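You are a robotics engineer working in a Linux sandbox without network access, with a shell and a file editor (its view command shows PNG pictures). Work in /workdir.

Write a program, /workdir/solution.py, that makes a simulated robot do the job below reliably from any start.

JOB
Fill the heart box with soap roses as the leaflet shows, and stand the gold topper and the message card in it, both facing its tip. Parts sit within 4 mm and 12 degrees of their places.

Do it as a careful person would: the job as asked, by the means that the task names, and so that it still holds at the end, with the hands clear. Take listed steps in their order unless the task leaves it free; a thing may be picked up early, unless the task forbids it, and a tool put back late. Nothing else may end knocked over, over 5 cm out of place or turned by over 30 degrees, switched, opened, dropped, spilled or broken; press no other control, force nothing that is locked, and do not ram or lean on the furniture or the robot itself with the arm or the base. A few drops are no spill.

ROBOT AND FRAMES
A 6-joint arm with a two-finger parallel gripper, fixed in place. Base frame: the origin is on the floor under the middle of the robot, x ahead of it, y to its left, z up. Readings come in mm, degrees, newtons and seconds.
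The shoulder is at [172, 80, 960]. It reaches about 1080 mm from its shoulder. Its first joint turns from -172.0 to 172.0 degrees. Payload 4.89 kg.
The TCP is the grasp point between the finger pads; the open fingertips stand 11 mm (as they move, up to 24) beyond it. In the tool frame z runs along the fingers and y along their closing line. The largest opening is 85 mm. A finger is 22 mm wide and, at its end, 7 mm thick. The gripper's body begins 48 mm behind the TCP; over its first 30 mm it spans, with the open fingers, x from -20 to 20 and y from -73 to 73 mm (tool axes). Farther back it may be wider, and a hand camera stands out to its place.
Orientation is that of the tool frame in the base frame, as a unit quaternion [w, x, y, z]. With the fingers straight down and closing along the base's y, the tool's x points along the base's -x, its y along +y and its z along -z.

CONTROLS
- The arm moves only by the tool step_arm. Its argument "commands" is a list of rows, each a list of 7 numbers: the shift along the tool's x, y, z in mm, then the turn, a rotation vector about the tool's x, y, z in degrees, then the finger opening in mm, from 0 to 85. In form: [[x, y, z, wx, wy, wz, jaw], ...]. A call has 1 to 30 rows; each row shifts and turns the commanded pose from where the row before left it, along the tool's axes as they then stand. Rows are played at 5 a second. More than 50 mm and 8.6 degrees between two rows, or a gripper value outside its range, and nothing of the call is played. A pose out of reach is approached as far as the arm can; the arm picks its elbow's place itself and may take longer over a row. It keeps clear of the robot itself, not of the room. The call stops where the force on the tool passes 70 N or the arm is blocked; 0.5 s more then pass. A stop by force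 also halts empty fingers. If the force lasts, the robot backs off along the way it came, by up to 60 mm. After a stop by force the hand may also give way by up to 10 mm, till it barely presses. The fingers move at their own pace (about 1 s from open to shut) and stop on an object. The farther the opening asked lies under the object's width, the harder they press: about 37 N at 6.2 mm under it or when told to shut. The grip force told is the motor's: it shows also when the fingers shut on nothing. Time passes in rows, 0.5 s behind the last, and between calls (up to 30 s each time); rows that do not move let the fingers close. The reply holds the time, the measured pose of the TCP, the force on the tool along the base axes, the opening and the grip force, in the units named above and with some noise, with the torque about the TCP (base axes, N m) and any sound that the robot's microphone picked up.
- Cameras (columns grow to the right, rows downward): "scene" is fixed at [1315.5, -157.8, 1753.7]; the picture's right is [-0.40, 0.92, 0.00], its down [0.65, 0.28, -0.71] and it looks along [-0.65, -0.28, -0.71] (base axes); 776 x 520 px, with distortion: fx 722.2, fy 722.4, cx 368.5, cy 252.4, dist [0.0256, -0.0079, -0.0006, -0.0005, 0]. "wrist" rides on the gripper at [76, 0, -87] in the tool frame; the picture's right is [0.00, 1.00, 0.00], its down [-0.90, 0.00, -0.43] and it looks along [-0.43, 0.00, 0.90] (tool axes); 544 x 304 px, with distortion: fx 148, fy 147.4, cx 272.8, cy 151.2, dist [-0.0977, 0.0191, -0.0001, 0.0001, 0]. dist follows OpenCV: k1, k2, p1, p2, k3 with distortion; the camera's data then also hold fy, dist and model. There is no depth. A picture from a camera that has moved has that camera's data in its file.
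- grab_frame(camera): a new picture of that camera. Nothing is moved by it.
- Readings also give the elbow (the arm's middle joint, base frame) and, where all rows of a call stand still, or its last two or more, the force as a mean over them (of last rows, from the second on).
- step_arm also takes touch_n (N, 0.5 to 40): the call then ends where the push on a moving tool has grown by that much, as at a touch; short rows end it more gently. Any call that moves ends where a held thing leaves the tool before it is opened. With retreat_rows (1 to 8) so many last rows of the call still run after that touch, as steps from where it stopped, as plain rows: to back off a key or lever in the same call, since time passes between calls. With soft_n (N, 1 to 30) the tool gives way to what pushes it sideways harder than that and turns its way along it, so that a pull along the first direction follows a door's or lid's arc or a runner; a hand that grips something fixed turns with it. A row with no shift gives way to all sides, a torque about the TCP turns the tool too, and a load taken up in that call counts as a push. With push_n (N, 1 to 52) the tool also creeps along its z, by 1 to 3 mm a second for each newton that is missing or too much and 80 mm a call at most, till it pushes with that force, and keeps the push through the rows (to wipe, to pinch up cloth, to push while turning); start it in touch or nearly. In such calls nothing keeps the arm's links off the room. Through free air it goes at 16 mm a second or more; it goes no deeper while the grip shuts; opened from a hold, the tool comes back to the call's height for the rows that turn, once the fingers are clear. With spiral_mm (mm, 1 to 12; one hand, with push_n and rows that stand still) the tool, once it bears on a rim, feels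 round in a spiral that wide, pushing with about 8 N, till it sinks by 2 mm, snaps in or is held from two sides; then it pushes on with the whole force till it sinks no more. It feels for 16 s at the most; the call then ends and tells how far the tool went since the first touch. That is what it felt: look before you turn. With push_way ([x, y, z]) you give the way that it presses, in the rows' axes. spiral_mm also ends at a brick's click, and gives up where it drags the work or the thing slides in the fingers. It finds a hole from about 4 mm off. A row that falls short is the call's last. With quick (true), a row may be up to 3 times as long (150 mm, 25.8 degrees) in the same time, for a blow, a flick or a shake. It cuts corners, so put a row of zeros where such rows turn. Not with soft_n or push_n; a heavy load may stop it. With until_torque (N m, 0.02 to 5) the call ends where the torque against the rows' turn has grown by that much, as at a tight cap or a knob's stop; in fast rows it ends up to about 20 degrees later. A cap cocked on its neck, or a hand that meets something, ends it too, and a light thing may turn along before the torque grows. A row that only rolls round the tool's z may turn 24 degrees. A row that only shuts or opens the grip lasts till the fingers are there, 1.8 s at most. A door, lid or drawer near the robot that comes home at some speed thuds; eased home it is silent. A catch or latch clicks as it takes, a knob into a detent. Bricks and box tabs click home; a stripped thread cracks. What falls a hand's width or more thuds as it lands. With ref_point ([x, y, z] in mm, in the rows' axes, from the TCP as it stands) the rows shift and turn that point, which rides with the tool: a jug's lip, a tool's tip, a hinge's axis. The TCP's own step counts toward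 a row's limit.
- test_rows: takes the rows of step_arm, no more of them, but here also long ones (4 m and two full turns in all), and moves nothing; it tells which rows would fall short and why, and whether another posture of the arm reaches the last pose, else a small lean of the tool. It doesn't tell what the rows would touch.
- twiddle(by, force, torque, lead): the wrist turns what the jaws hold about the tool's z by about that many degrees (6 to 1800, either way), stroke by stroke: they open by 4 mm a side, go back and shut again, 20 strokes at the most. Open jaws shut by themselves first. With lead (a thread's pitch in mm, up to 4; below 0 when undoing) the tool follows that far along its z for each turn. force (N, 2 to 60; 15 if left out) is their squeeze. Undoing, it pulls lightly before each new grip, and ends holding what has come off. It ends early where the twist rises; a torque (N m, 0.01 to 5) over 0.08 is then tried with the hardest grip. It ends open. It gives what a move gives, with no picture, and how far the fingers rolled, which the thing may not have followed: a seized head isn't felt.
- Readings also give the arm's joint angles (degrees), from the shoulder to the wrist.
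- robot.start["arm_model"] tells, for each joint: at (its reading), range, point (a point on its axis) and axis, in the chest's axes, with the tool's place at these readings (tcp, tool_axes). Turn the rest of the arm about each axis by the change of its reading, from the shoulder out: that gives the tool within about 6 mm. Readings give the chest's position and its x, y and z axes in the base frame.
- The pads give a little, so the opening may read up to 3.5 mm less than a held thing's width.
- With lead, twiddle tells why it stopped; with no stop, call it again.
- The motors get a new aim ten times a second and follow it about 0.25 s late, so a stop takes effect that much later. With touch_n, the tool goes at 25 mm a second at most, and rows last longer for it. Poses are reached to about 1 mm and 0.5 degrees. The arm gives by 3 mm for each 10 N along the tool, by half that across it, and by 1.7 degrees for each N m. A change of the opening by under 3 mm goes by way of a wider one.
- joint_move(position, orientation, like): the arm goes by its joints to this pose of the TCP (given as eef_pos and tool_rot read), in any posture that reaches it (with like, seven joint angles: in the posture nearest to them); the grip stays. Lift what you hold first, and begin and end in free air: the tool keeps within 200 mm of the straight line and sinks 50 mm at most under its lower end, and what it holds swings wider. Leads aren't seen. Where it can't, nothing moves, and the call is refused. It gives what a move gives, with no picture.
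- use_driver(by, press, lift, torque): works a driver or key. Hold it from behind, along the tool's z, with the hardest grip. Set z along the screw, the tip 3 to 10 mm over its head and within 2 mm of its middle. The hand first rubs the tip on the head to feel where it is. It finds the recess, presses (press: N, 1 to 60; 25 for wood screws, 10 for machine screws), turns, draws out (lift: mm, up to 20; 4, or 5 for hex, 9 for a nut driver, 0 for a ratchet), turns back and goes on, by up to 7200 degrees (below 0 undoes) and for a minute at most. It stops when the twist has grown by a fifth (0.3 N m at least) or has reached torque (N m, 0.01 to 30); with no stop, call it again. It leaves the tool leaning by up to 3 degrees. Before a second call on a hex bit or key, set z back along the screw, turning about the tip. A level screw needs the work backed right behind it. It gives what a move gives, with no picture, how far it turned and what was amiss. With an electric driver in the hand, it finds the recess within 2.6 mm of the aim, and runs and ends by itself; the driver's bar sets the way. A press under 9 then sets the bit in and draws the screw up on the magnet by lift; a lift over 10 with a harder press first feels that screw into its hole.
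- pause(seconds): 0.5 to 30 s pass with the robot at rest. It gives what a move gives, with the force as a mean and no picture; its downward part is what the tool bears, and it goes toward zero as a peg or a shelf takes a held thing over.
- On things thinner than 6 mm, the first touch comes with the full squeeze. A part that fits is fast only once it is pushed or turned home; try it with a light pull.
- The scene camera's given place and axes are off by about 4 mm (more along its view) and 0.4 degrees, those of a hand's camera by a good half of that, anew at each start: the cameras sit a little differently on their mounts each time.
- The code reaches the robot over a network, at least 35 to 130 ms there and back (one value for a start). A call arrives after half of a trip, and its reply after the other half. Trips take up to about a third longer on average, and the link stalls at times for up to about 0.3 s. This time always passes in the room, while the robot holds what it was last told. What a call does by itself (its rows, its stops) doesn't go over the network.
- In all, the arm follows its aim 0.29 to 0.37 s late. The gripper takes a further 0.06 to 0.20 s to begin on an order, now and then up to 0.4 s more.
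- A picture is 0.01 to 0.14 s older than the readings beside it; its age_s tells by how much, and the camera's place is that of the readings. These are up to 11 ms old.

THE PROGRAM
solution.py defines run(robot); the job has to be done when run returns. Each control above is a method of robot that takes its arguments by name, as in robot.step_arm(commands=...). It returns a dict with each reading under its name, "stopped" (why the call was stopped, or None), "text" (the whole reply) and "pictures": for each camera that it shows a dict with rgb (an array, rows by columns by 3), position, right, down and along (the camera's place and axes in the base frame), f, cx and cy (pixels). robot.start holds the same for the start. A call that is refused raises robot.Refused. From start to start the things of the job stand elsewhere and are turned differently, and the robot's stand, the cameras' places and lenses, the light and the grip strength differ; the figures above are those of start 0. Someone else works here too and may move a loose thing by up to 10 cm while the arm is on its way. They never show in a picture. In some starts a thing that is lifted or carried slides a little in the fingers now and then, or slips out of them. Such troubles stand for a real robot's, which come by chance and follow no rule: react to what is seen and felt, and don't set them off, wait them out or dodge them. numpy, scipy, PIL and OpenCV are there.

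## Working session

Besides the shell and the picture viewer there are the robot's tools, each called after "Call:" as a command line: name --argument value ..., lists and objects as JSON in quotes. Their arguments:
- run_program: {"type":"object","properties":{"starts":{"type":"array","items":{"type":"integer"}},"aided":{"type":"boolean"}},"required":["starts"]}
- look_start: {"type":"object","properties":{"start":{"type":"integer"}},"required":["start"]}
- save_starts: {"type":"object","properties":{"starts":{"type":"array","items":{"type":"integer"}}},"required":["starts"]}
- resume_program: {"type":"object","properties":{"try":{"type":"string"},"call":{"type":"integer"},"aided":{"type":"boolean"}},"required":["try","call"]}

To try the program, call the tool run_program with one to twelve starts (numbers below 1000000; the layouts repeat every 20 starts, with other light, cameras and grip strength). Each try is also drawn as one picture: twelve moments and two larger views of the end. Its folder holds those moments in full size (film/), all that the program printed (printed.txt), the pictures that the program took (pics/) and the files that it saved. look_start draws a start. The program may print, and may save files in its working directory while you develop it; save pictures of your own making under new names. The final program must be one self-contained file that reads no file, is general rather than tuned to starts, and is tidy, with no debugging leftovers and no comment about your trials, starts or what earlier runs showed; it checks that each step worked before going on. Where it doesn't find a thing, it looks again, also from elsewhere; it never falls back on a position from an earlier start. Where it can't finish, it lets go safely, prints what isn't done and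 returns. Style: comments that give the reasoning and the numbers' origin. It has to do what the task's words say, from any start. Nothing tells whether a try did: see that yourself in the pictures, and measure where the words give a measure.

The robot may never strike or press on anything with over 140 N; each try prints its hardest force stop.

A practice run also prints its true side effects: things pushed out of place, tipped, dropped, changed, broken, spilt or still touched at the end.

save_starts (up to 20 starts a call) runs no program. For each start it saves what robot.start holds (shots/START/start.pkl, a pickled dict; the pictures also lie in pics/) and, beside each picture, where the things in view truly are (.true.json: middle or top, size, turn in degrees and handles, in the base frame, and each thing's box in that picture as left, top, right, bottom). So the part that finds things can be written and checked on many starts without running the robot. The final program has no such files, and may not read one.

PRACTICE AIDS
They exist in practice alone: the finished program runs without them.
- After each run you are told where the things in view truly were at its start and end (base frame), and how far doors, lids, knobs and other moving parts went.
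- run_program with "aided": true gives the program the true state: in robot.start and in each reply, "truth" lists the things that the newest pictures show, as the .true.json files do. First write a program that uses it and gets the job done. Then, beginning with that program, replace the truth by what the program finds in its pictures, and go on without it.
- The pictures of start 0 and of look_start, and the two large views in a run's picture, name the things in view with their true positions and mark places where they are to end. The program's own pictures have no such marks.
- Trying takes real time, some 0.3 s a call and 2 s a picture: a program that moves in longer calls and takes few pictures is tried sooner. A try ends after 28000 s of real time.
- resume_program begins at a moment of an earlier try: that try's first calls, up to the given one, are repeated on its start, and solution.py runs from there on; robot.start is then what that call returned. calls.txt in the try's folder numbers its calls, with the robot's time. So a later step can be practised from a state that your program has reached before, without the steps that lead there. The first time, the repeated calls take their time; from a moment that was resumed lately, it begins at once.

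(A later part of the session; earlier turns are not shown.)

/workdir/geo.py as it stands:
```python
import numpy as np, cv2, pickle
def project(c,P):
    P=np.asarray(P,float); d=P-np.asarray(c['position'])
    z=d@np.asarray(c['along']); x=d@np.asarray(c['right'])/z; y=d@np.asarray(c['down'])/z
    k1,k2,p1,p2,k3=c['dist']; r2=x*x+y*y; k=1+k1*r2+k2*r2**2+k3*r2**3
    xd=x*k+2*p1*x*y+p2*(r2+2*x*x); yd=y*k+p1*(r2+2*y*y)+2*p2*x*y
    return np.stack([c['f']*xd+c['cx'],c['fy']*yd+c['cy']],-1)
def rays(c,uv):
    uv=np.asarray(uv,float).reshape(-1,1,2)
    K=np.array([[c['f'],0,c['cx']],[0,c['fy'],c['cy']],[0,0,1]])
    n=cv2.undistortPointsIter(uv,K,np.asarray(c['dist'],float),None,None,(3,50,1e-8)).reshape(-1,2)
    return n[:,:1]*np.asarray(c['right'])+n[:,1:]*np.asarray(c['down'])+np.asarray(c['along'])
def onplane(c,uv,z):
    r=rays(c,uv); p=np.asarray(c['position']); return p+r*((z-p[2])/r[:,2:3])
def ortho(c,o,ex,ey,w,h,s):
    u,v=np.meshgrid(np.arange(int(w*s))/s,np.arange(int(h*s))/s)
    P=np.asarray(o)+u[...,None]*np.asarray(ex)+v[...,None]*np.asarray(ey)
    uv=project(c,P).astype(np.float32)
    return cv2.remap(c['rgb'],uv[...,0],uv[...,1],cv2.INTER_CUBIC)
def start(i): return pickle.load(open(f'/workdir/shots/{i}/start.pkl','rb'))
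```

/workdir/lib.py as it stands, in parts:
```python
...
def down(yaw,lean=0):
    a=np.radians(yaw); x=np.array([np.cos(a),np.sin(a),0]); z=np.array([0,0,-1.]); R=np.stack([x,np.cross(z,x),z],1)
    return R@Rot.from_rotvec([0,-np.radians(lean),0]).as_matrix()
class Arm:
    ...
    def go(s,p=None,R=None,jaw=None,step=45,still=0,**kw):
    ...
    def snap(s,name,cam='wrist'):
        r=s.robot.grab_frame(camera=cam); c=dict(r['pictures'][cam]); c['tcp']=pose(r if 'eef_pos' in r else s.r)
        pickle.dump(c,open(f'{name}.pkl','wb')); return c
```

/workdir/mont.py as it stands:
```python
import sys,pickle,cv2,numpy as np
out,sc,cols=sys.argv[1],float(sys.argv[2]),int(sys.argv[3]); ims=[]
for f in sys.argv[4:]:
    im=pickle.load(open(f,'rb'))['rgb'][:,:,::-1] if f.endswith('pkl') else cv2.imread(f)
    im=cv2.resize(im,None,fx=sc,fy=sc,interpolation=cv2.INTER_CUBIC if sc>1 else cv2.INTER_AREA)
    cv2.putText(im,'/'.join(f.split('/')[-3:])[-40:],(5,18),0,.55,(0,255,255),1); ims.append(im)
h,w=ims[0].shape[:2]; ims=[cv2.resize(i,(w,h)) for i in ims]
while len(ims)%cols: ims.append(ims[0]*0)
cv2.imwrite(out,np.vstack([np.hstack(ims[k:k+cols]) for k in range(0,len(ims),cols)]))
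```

View /workdir/v/a.png

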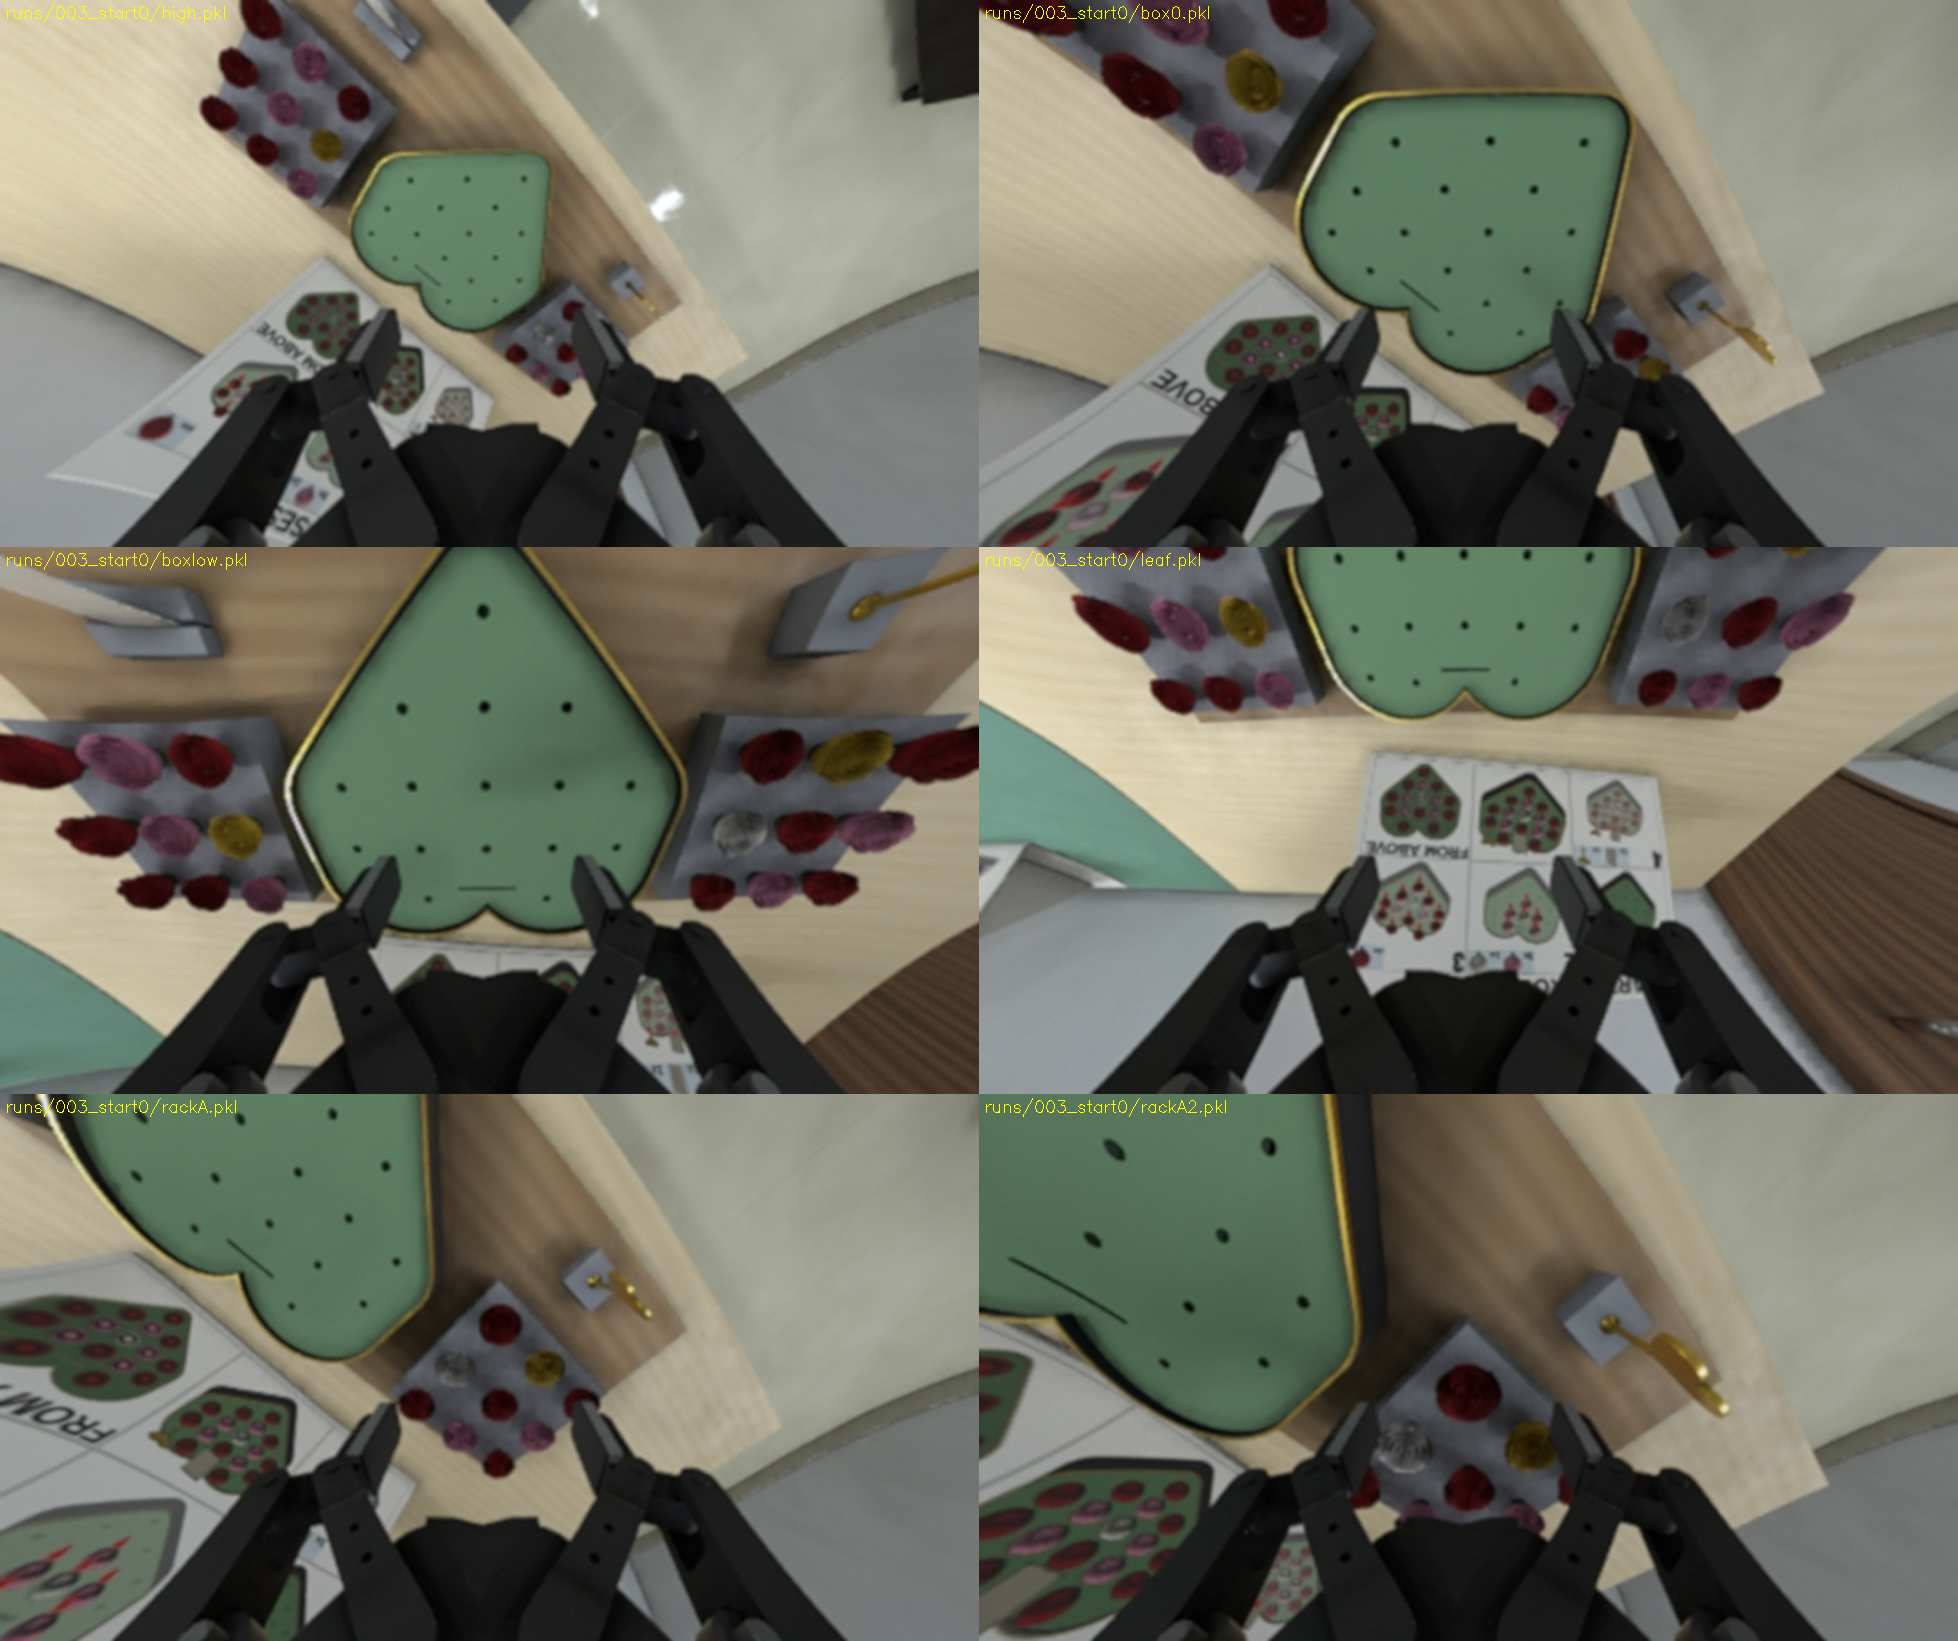

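View /workdir/v/b.png

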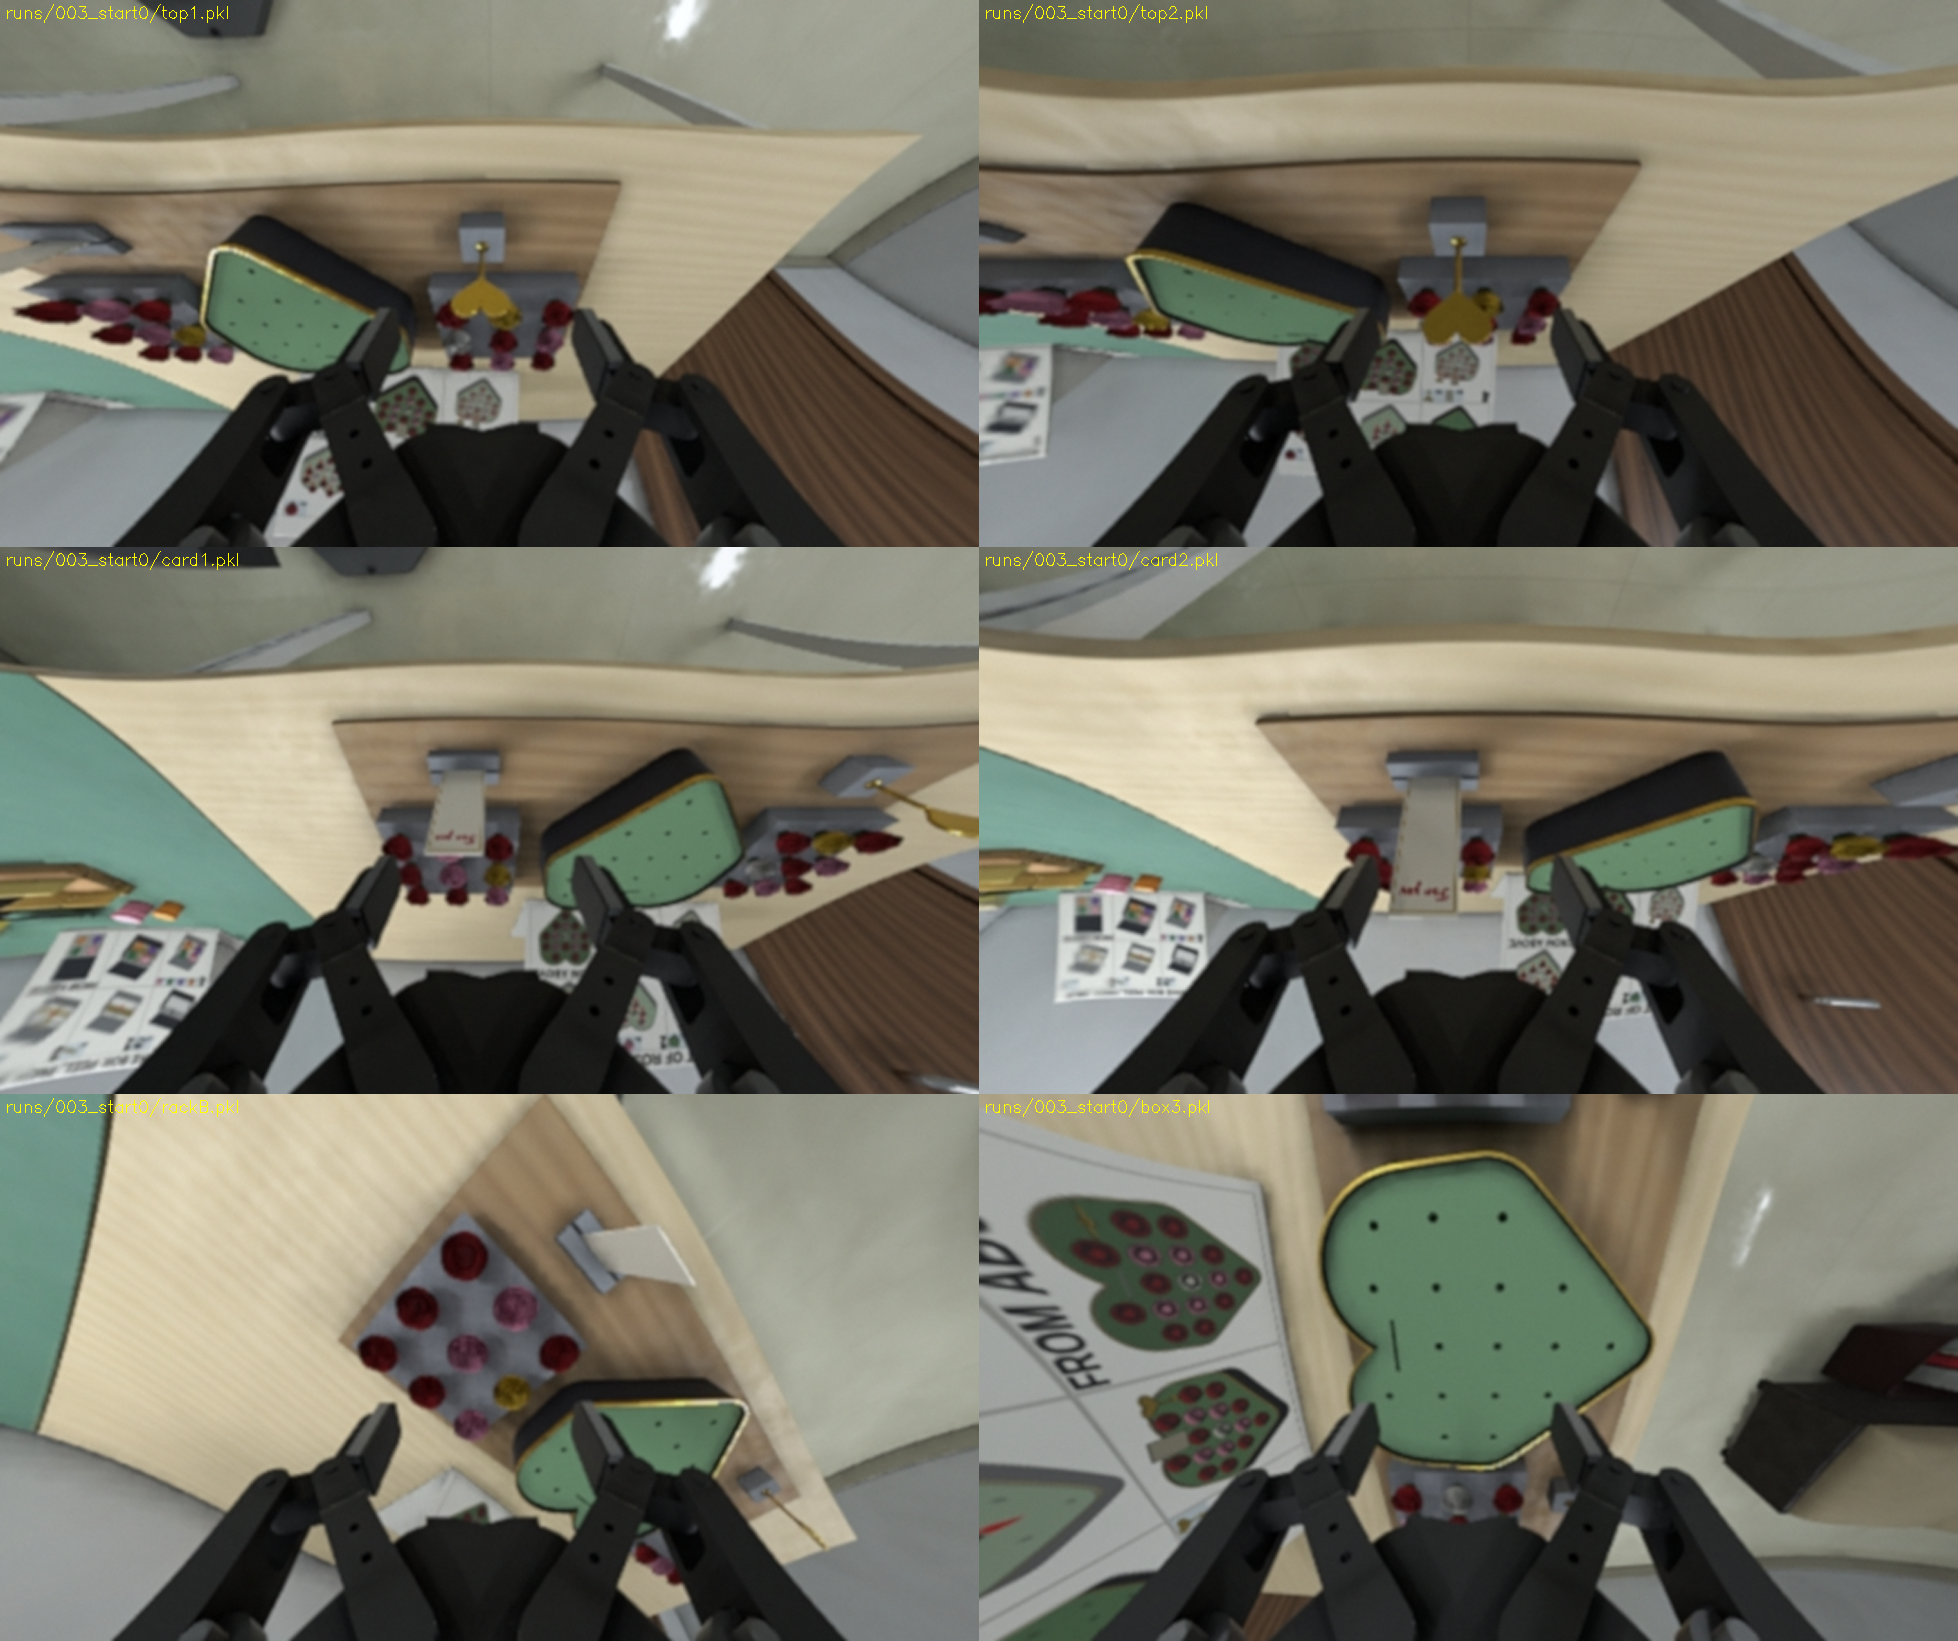

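```bash
cd /workdir; cat > ba.py <<'E'
from geo import *
from scipy.optimize import least_squares
from scipy.spatial.transform import Rotation as Rot
from scipy import ndimage as ndi
R='runs/003_start0/'
def dots(c):
    g=c['rgb'].astype(np.float32); G=g[...,1]
    bg=cv2.medianBlur(c['rgb'],11).astype(np.float32)
    green=(bg[...,1]>1.15*bg[...,0])&(bg[...,1]>1.1*bg[...,2])&(bg[...,1]>50)
    d=np.clip(1-G/np.maximum(bg[...,1],1),0,1)
    lab,n=ndi.label((d>0.15)&green); out=[]
    for i,s in enumerate(ndi.find_objects(lab)):
        h,w=s[0].stop-s[0].start,s[1].stop-s[1].start
        if max(h,w)>14 or d[s][lab[s]==i+1].max()<0.3: continue
        m=ndi.binary_dilation(lab==i+1); y,x=np.nonzero(m); wv=d[y,x]
        out.append([(x*wv).sum()/wv.sum(),(y*wv).sum()/wv.sum()])
    return np.array(out)
def corr(c,e):
    A=np.stack([c['right'],c['down'],c['along']],1); A=Rot.from_matrix(A).as_matrix(); B=A@Rot.from_rotvec(np.radians(e[3:6])).as_matrix()
    d=dict(c); d['position']=c['position']+A@e[:3]; d['right'],d['down'],d['along']=B.T; return d
if __name__=='__main__':
    cs=[pickle.load(open(R+n+'.pkl','rb')) for n in ['high','box0','box1','box2','box3','boxlow','rackA','rackA2']]
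    for c in cs:
        p,Rm=c['tcp']; print((Rm.T@(c['position']-p)).round(2),(Rm.T@c['along']).round(4),c['age_s'])
    g=[(-1,-2),(1,-2)]+[(i,-1) for i in range(-2,3)]+[(i,0) for i in range(-2,3)]+[(i,1) for i in (-1,0,1)]+[(0,2),(-1.9,-1.9)]
    H=np.array([[510+48*a,-498+48*b,780] for a,b in g],float)
    obs=[]
    for k,c in enumerate(cs):
        uv=dots(c); P=onplane(c,uv,780)
        for u,p in zip(uv,P):
            d=np.linalg.norm(H-p,axis=1)
            if d.min()<13: obs.append((k,d.argmin(),*u))
    obs=np.array(obs); print(len(obs))
    def res(x):
        Hh=np.c_[x[7:].reshape(-1,2),np.full(17,x[6])]; r=[]
        for k,c in enumerate(cs):
            o=obs[obs[:,0]==k]; r.append((project(corr(c,x[:6]),Hh[o[:,1].astype(int)])-o[:,2:]).ravel())
        return np.concatenate(r+[x[:3]/2.5*.15,x[3:6]/.3*.15])
    s=least_squares(res,np.r_[np.zeros(6),780,H[:,:2].ravel()],loss='soft_l1',f_scale=.3)
    print(s.x[:7].round(2),np.median(abs(s.fun)),s.fun.std()); print(s.x[7:].reshape(-1,2).round(1))
    print(np.sqrt(np.diag(np.linalg.inv(s.jac.T@s.jac)))[:9]*.15)
    i=0
    for k in range(len(cs)):
        n=(obs[:,0]==k).sum(); r=s.fun[i:i+2*n].reshape(-1,2); i+=2*n; print(k,n,r.mean(0).round(2),r.std(0).round(2))
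    np.save('e0.npy',s.x[:6])
E
python3 ba.py
```

```text
[ 75.02   0.55 -86.94] [-0.4308 -0.0029  0.9024] 0.025
[ 75.02   0.12 -86.94] [-0.4306 -0.0023  0.9026] 0.025
[ 75.68   0.29 -87.01] [-0.4308 -0.0019  0.9025] 0.036
[ 75.69   0.12 -86.98] [-4.300e-01 -4.000e-04  9.028e-01] 0.024
[ 75.25  -0.35 -86.9 ] [-4.292e-01  5.000e-04  9.032e-01] 0.03
[ 75.8    0.39 -87.3 ] [-0.4306 -0.0016  0.9026] 0.038
[ 75.44  -0.1  -86.88] [-4.289e-01 -2.000e-04  9.033e-01] 0.015
[ 75.27   0.25 -86.72] [-4.287e-01 -5.000e-04  9.034e-01] 0.014
105
[ 2.8000e+00 -2.4500e+00 -2.0000e+00 -2.8000e-01  2.3000e-01  1.8000e-01
  7.8632e+02] 0.06960267251426444 0.3127607431425417
[[ 463.2 -579.4]
 [ 557.3 -579.4]
 [ 416.2 -532.2]
 [ 463.2 -532.3]
 [ 510.3 -532.4]
 [ 557.3 -532.3]
 [ 604.4 -532.2]
 [ 416.  -485.2]
 [ 463.1 -485.2]
 [ 510.3 -485.1]
 [ 557.4 -485.1]
 [ 604.4 -485.1]
 [ 463.1 -438. ]
 [ 510.3 -438. ]
 [ 557.4 -437.9]
 [ 510.2 -390.8]
 [ 420.4 -573.3]]
[0.09722321 1.20783026 2.50797157 0.02376244 0.02130169 0.01816431
 2.77060757 0.10762182 0.13103997]
0 17 [0.05 0.04] [0.1  0.11]
1 17 [ 0.08 -0.26] [0.08 1.  ]
2 16 [0.08 0.05] [0.07 0.05]
3 0 [nan nan] [nan nan]
4 17 [-0.05 -0.02] [0.05 0.06]
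5 16 [-0.14 -0.05] [0.17 0.1 ]
6 14 [0.1  0.08] [0.14 0.09]
7 8 [-0.07 -0.03] [0.06 0.06]/workdir/ba.py:44: RuntimeWarning: Mean of empty slice.
  n=(obs[:,0]==k).sum(); r=s.fun[i:i+2*n].reshape(-1,2); i+=2*n; print(k,n,r.mean(0).round(2),r.std(0).round(2))
numpy/_core/_methods.py:136: RuntimeWarning: invalid value encountered in divide
  ret = um.true_divide(
numpy/_core/_methods.py:222: RuntimeWarning: Degrees of freedom <= 0 for slice
  ret = _var(a, axis=axis, dtype=dtype, out=out, ddof=ddof,
numpy/_core/_methods.py:180: RuntimeWarning: invalid value encountered in divide
  arrmean = um.true_divide(arrmean, div, out=arrmean,
numpy/_core/_methods.py:211: RuntimeWarning: invalid value encountered in divide
  ret = um.true_divide(
```

```bash
cd /workdir; cat > t.py <<'E'
from ba import *
e=np.load('e0.npy')
L=lambda n: corr(pickle.load(open(R+n+'.pkl','rb')),e)
def tri(obs):
    A=np.zeros((3,3)); b=np.zeros(3); rs=[]
    for n,u in obs:
        c=L(n); r=rays(c,[u])[0]; r/=np.linalg.norm(r); M=np.eye(3)-np.outer(r,r); A+=M; b+=M@c['position']
    p=np.linalg.solve(A,b); return p.round(1),[(project(L(n),p)-u).round(1) for n,u in obs]
f=lambda x,y:((x%979+.5)/1.8-.5,(y%547+.5)/1.8-.5)
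print('collar',tri([('top1',f(482,246)),('top2',f(1457,241)),('rackA2',f(1609,1323)),('rackA',f(594,1281)),('boxlow',f(862,609))]))
print('card top -x',tri([('card1',f(425,855)),('card2',f(1390,915)),('rackB',f(658,1226))]))
print('card top +x',tri([('card1',f(483,855)),('card2',f(1457,913)),('rackB',f(695,1285))]))
def grid(im,x0,z0,s):
    im=im[:,:,::-1].copy()
    for k in range(0,im.shape[0]//s,10):
        cv2.line(im,(0,k*s),(12,k*s),(0,255,255),1); cv2.putText(im,str(z0-k),(14,k*s+4),0,.35,(0,255,255),1)
    for k in range(0,im.shape[1]//s,10):
        cv2.line(im,(k*s,0),(k*s,12),(0,255,255),1); cv2.putText(im,str(x0-k),(k*s-10,22),0,.3,(0,255,255),1)
    return im
import sys
yt,yc=float(sys.argv[1]),float(sys.argv[2])
a=[grid(ortho(L(n),[795,yt,880],[-1,0,0],[0,0,-1],90,150,5),795,880,5) for n in ['top1','top2','rackA2','card1']]
b=[grid(ortho(L(n),[345,yc,880],[-1,0,0],[0,0,-1],90,150,5),345,880,5) for n in ['card1','card2','rackB','boxlow']]
cv2.imwrite('v/a.png',np.vstack([np.hstack(a),np.hstack(b)]))
E
python3 t.py -375 -375
```

```text
collar (array([ 734.2, -380.4,  769.7]), [array([-0.8, -0.1]), array([-0.4, -1. ]), array([0.1, 1.2]), array([0.1, 0.4]), array([ 1.4, -0.4])])
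card top -x (array([ 265.9, -375. ,  862.3]), [array([ 0.2, -0.8]), array([-1.4,  0.7]), array([-0.1,  1.6])])
card top +x (array([ 306.3, -374.5,  861.8]), [array([-0.1, -1.3]), array([-0. ,  1.6]), array([-0.7,  0.6])])
```

View /workdir/v/a.png

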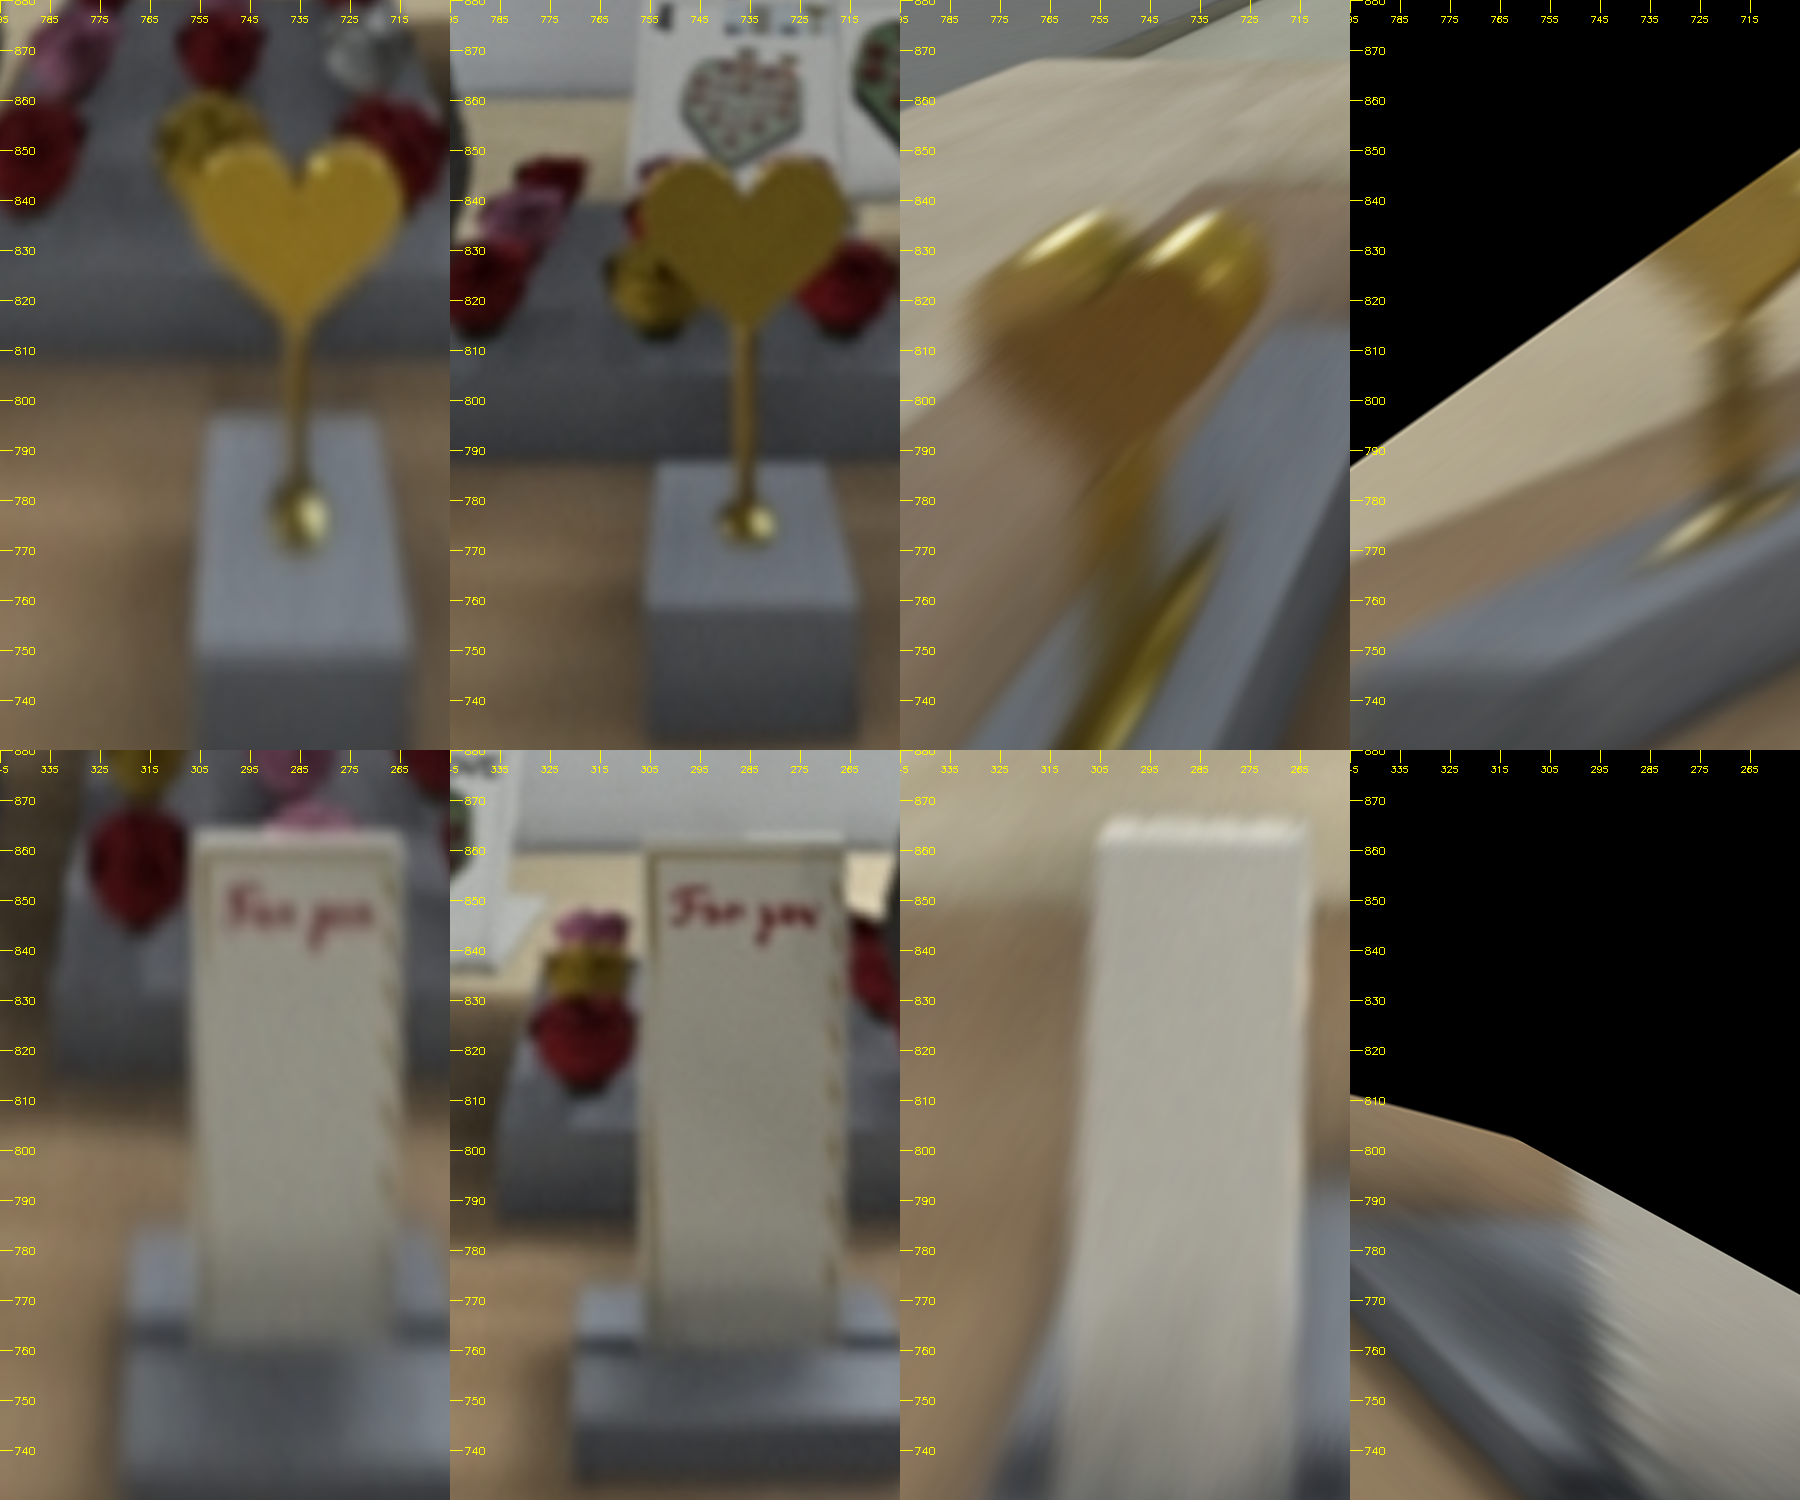

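```bash
cd /workdir; cat lib.py > solution.py; cat >> solution.py <<'E'
def tr(a,name,near):
    T=[t for t in a.r['truth']['things']] if isinstance(a.r['truth'],dict) else a.r['truth']
    T=[t for t in T if name in t['name']]
    if T: print('   truth',min(T,key=lambda t:np.linalg.norm(np.array(t['centre'])-near)))
def run(robot):
    a=Arm(robot)
    a.go([510,-450,1000],down(135))
    a.go([510,-510,900],down(135),still=3); a.snap('c0')
    a.go([510,-460,880],down(135,25),still=3); a.snap('c1')
    a.go([510,-520,900],down(135,-20),still=3); a.snap('c2')
    a.go([510,-510,900],down(45),still=3); a.snap('c3')
    a.go([700,-522,880],down(135),jaw=48,still=3); a.snap('a0')
    for k in range(3): a.go(still=1)
    a.go([700,-522,802],step=25,still=2); a.snap('a1')
    for j in (41,38,35,32):
        a.go(jaw=j,still=2)
    a.snap('a2')
    for z in (804,807,812,820,830): a.go([700,-522,z],still=3)
    a.go([700,-522,880],still=3); a.snap('a3'); a.go(); tr(a,'white',a.p)
    a.go([510.2,-485.1,880],still=3); a.snap('a4'); a.snap('s4','scene')
    a.go([510.2,-485.1,842],still=3); a.snap('a5')
    for z in range(838,808,-2):
        r=a.go([510.2,-485.1,z],still=3)
        if r['ft_force'][2]>20: break
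    a.snap('a6'); a.go(); tr(a,'white',a.p)
    a.go(jaw=46,still=2)
    a.go(a.p+[0,0,50],still=2); a.snap('a7'); a.go(); tr(a,'white',a.p)
E
```

```text
(no output)
```

Call:
run_program --starts '[0]' --aided true

```text
start 0: the program ran to its end; ended at 73 s after 55 calls; force stops 0; side effects: none; picture: runs/004_start0/film.png
truly, at the start (base frame, mm): red soap rose middle [700.0, -580.0, 776.0], turned 180.0 degrees; red soap rose middle [816.0, -580.0, 776.0], turned 180.0 degrees; red soap rose middle [758.0, -522.0, 776.0], turned 180.0 degrees; pink soap rose middle [758.0, -580.0, 776.0], turned 180.0 degrees; red soap rose middle [700.0, -464.0, 776.0], turned 180.0 degrees; pink soap rose middle [816.0, -522.0, 776.0], turned 180.0 degrees; red soap rose middle [816.0, -464.0, 776.0], turned 180.0 degrees; red soap rose middle [262.0, -580.0, 776.0], turned 180.0 degrees; pink soap rose middle [320.0, -580.0, 776.0], turned 180.0 degrees; white soap rose middle [700.0, -522.0, 776.0], turned 180.0 degrees; pink soap rose middle [262.0, -522.0, 776.0], turned 180.0 degrees; red soap rose middle [204.0, -580.0, 776.0], turned 180.0 degrees; red soap rose middle [204.0, -522.0, 776.0], turned 180.0 degrees; pink soap rose middle [262.0, -464.0, 776.0], turned 180.0 degrees; red soap rose middle [320.0, -464.0, 776.0], turned 180.0 degrees; red soap rose middle [204.0, -464.0, 776.0], turned 180.0 degrees
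truly, at the end (base frame, mm): red soap rose middle [700.0, -580.0, 776.0], turned 180.0 degrees; red soap rose middle [816.0, -580.0, 776.0], turned 180.0 degrees; red soap rose middle [758.0, -522.0, 776.0], turned 180.0 degrees; pink soap rose middle [758.0, -580.0, 776.0], turned -180.0 degrees; red soap rose middle [700.0, -464.0, 776.0], turned 180.0 degrees; pink soap rose middle [816.0, -522.0, 776.0], turned 180.0 degrees; red soap rose middle [816.0, -464.0, 776.0], turned 180.0 degrees; red soap rose middle [262.0, -580.0, 776.0], turned 180.0 degrees; pink soap rose middle [320.0, -580.0, 776.0], turned 180.0 degrees; white soap rose middle [510.0, -485.0, 796.0], turned 180.0 degrees; pink soap rose middle [262.0, -522.0, 776.0], turned -180.0 degrees; red soap rose middle [204.0, -580.0, 776.0], turned 180.0 degrees; red soap rose middle [204.0, -522.0, 776.0], turned 180.0 degrees; pink soap rose middle [262.0, -464.0, 776.0], turned -180.0 degrees; red soap rose middle [320.0, -464.0, 776.0], turned 180.0 degrees; red soap rose middle [204.0, -464.0, 776.0], turned 180.0 degrees
[ 0.    0.   -0.18] w 35.2 12.6 F [-0.1, 0.5, 0.0] [-0.03, 0.0, 0.01] None []
go t=49.7 [ 510.2 -485.1  832. ] err [ 0.  -1.1 -1.5] [ 0.    0.   -0.18] w 35.2 13.3 F [-0.6, 1.2, -0.8] [0.06, -0.03, 0.02] None []
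go t=51.2 [ 510.2 -485.1  830. ] err [ 0.2 -1.6 -1.2] [ 0.    0.   -0.18] w 35.2 12.8 F [-1.0, 1.1, 0.6] [-0.01, 0.02, 0.02] None []
go t=52.8 [ 510.2 -485.1  828. ] err [ 0.2 -1.4 -1.5] [ 0.    0.   -0.03] w 35.2 12.6 F [0.3, 0.5, -0.7] [0.02, 0.0, 0.04] None []
go t=54.3 [ 510.2 -485.1  826. ] err [-0.5 -0.6 -1.3] [ 0.    0.   -0.18] w 35.2 13.1 F [0.0, -1.0, -0.7] [0.03, 0.0, 0.01] None []
go t=55.9 [ 510.2 -485.1  824. ] err [ 0.6 -0.2 -0.3] [ 0.    0.   -0.18] w 35.2 13.0 F [-0.1, 0.3, -0.4] [0.03, -0.01, -0.01] None []
go t=57.4 [ 510.2 -485.1  822. ] err [ 0.9 -1.5 -1.3] [-0.11  0.04 -0.18] w 35.2 12.7 F [-0.6, 0.0, 0.5] [0.03, -0.01, -0.01] None []
go t=59.0 [ 510.2 -485.1  820. ] err [ 0.4 -0.5  0.4] [-0.04 -0.11 -0.18] w 35.2 12.6 F [0.2, -0.9, 1.6] [-0.02, -0.02, 0.01] None []
go t=60.5 [ 510.2 -485.1  818. ] err [0.3 0.2 2.2] [-0.11  0.04 -0.18] w 35.2 12.8 F [-0.7, -0.9, 7.8] [0.01, 0.01, -0.03] None []
go t=62.0 [ 510.2 -485.1  816. ] err [0.1 0.1 4.1] [-0.04 -0.11 -0.13] w 35.2 12.0 F [0.6, 2.0, 10.2] [0.05, -0.03, 0.02] None []
go t=63.6 [ 510.2 -485.1  814. ] err [0.  0.  5.9] [-0.19 -0.17 -0.13] w 35.2 13.1 F [0.4, 2.1, 13.5] [0.01, -0.03, -0.01] None []
go t=65.1 [ 510.2 -485.1  812. ] err [ 0.1 -0.5  5.9] [-0.19 -0.17 -0.13] w 35.2 12.7 F [0.0, 1.8, 13.7] [0.01, 0.0, -0.03] None []
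go t=66.7 [ 510.2 -485.1  810. ] err [ 0.  -0.7  6.6] [-0.19 -0.17 -0.13] w 35.2 12.7 F [0.7, 2.7, 15.4] [0.04, 0.04, -0.02] None []
go t=67.7 [ 510.2 -485.1  810. ] err [ 0.  -0.7  6.6] [-0.19 -0.17 -0.13] w 35.2 12.1 F [1.6, 3.2, 16.0] [0.04, 0.05, -0.01] None []
   truth {'name': 'white soap rose', 'centre': [510.0, -486.0, 796.0], 'size': [37.0, 37.0, 49.0], 'yaw': 180.0, 'tilt': 0, 'foot_top_z': [771.0, 821.0]}
go t=70.3 [ 510.2 -485.1  810. ] err [ 0.  -0.5  7.1] [ 0.    0.   -0.18] w 46.0 0.1 F [0.2, 0.5, 0.7] [-0.01, 0.0, 0.0] None []
go t=71.9 [ 510.2 -485.1  860. ] err [-1.2  0.1 -0.3] [ 0.    0.   -0.18] w 46.0 0.0 F [0.0, 0.5, 0.9] [0.0, 0.02, -0.01] None []
go t=72.9 [ 510.2 -485.1  860. ] err [-1.1  0.1 -0.4] [ 0.    0.   -0.18] w 46.0 0.0 F [0.7, 0.1, -1.1] [0.02, -0.03, 0.03] None []
   truth {'name': 'white soap rose', 'centre': [510.0, -485.0, 796.0], 'size': [37.0, 37.0, 49.0], 'yaw': 180.0, 'tilt': 0, 'foot_top_z': [772.0, 821.0]}
```

```bash
cd /workdir; R=runs/004_start0; head -32 $R/printed.txt | cut -c1-200;  python3 mont.py v/a.png 1.8 2 $R/a1.pkl $R/a2.pkl $R/a3.pkl $R/a5.pkl $R/a6.pkl $R/a7.pkl
```

```text
go t=1.9 [ 510. -450. 1000.] err [ 1.3 -1.3  2.2] [ 0.36 -0.03 -0.03] w 85.1 0.1 F [-0.5, -0.2, 0.1] [0.01, -0.01, 0.03] None []
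go t=3.9 [ 510. -510.  900.] err [0.  1.4 1.5] [ 0.32 -0.13  0.08] w 85.1 0.2 F [-0.6, 0.8, 0.0] [-0.03, 0.03, 0.01] None []
go t=6.2 [ 510. -460.  880.] err [0.9 2.  0.4] [-0.11 -0.23 -0.07] w 85.1 0.1 F [-0.6, 0.4, -0.8] [0.01, 0.0, 0.05] None []
go t=8.8 [ 510. -520.  900.] err [-0.8 -0.3  1. ] [ 0.03 -0.07 -0.02] w 85.1 0.0 F [0.0, -0.1, 0.5] [0.02, -0.03, -0.01] None []
go t=12.7 [ 510. -510.  900.] err [-0.3  0.5  0.4] [0.06 0.15 0.03] w 85.1 0.0 F [-0.2, -0.4, -0.4] [0.02, -0.02, -0.01] None []
go t=16.6 [ 700. -522.  880.] err [ 0.3 -0.5 -1.2] [ 0.    0.   -0.03] w 48.2 0.1 F [1.0, 0.0, 0.2] [0.0, 0.0, 0.02] None []
go t=17.8 [ 700. -522.  880.] err [ 0.2 -0.5 -1.2] [ 0.    0.   -0.18] w 48.2 0.1 F [1.1, -0.5, 0.0] [0.0, 0.02, -0.03] None []
go t=18.9 [ 700. -522.  880.] err [ 0.2 -0.5 -1.2] [ 0.    0.   -0.18] w 48.2 0.0 F [-0.7, -0.1, -0.4] [0.01, 0.02, 0.02] None []
go t=20.1 [ 700. -522.  880.] err [ 0.2 -0.5 -1.2] [ 0.    0.   -0.18] w 48.2 0.1 F [-0.2, 0.2, 0.5] [-0.02, 0.02, -0.02] None []
go t=22.0 [ 700. -522.  802.] err [-0.6 -0.1 -1.6] [ 0.    0.   -0.18] w 48.2 0.0 F [0.9, -1.0, -0.9] [-0.02, 0.01, 0.01] None []
go t=23.9 [ 700. -522.  802.] err [-0.5 -0.1 -1.5] [ 0.    0.   -0.18] w 41.2 0.0 F [0.3, 0.0, -0.1] [-0.04, 0.0, -0.01] None []
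go t=25.2 [ 700. -522.  802.] err [-0.5 -0.1 -1.5] [ 0.    0.   -0.18] w 38.7 0.0 F [0.7, 0.1, -0.2] [0.0, -0.01, 0.01] None []
go t=26.6 [ 700. -522.  802.] err [-0.5 -0.1 -1.5] [ 0.    0.   -0.18] w 35.2 0.1 F [-0.7, 0.0, 1.1] [0.01, 0.01, -0.01] None []
go t=28.6 [ 700. -522.  802.] err [-0.5 -0.1 -1.4] [ 0.    0.   -0.18] w 35.2 12.4 F [-0.5, -0.4, 0.4] [-0.01, -0.01, -0.03] None []
go t=30.2 [ 700. -522.  804.] err [-0.4 -0.1 -1. ] [ 0.    0.   -0.18] w 35.2 13.2 F [0.6, -0.8, 0.2] [-0.01, 0.02, 0.0] None []
go t=31.8 [ 700. -522.  807.] err [-0.4 -0.2 -1.2] [ 0.    0.   -0.18] w 35.2 12.9 F [0.1, 0.2, 0.3] [-0.03, -0.03, 0.04] None []
go t=33.3 [ 700. -522.  812.] err [-0.5  0.  -0.9] [ 0.    0.   -0.18] w 35.2 12.8 F [-0.2, 1.2, -0.6] [0.02, -0.02, 0.03] None []
go t=34.9 [ 700. -522.  820.] err [-0.5  0.1 -1. ] [ 0.    0.   -0.18] w 35.2 12.9 F [0.9, -0.4, -0.6] [-0.02, 0.01, -0.02] None []
go t=36.4 [ 700. -522.  830.] err [-0.6  0.4 -0.7] [ 0.    0.   -0.18] w 35.2 12.4 F [0.1, 0.7, 0.0] [-0.01, -0.01, 0.03] None []
go t=38.2 [ 700. -522.  880.] err [ 0.2  0.4 -0.4] [ 0.    0.   -0.18] w 35.2 12.5 F [0.3, -0.4, -0.1] [-0.01, -0.02, -0.01] None []
go t=39.2 [ 700. -522.  880.] err [ 0.2  0.4 -0.4] [ 0.    0.   -0.18] w 35.2 12.6 F [0.0, 0.1, 0.3] [-0.01, -0.01, 0.01] None []
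   truth {'name': 'white soap rose', 'centre': [700.0, -522.0, 856.0], 'size': [37.0, 37.0, 49.0], 'yaw': 180.0, 'tilt': 0, 'foot_top_z': [831.0, 880.0]}
go t=41.6 [ 510.2 -485.1  880. ] err [-0.7  0.3 -1.8] [ 0.    0.   -0.18] w 35.2 12.9 F [-0.1, -0.2, 0.4] [0.0, 0.02, -0.01] None []
go t=43.4 [ 510.2 -485.1  842. ] err [ 1.  -1.  -2.6] [ 0.    0.   -0.18] w 35.2 13.1 F [-0.7, 0.4, 0.0] [-0.02, -0.02, 0.01] None []
go t=45.0 [ 510.2 -485.1  838. ] err [ 0.7 -0.7 -2.9] [ 0.    0.   -0.18] w 35.2 12.9 F [-0.3, 0.2, 0.2] [-0.01, 0.04, 0.0] None []
go t=46.6 [ 510.2 -485.1  836. ] err [ 0.7 -0.8 -1.8] [ 0.    0.   -0.18] w 35.2 12.8 F [-0.5, 0.3, -0.1] [-0.03, 0.05, 0.0] None []
go t=48.1 [ 510.2 -485.1  834. ] err [ 0.9 -0.9 -1.5] [ 0.    0.   -0.18] w 35.2 12.6 F [-0.1, 0.5, 0.0] [-0.03, 0.0, 0.01] None []
go t=49.7 [ 510.2 -485.1  832. ] err [ 0.  -1.1 -1.5] [ 0.    0.   -0.18] w 35.2 13.3 F [-0.6, 1.2, -0.8] [0.06, -0.03, 0.02] None []
go t=51.2 [ 510.2 -485.1  830. ] err [ 0.2 -1.6 -1.2] [ 0.    0.   -0.18] w 35.2 12.8 F [-1.0, 1.1, 0.6] [-0.01, 0.02, 0.02] None []
go t=52.8 [ 510.2 -485.1  828. ] err [ 0.2 -1.4 -1.5] [ 0.    0.   -0.03] w 35.2 12.6 F [0.3, 0.5, -0.7] [0.02, 0.0, 0.04] None []
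go t=54.3 [ 510.2 -485.1  826. ] err [-0.5 -0.6 -1.3] [ 0.    0.   -0.18] w 35.2 13.1 F [0.0, -1.0, -0.7] [0.03, 0.0, 0.01] None []
go t=55.9 [ 510.2 -485.1  824. ] err [ 0.6 -0.2 -0.3] [ 0.    0.   -0.18] w 35.2 13.0 F [-0.1, 0.3, -0.4] [0.03, -0.01, -0.01] None []
```

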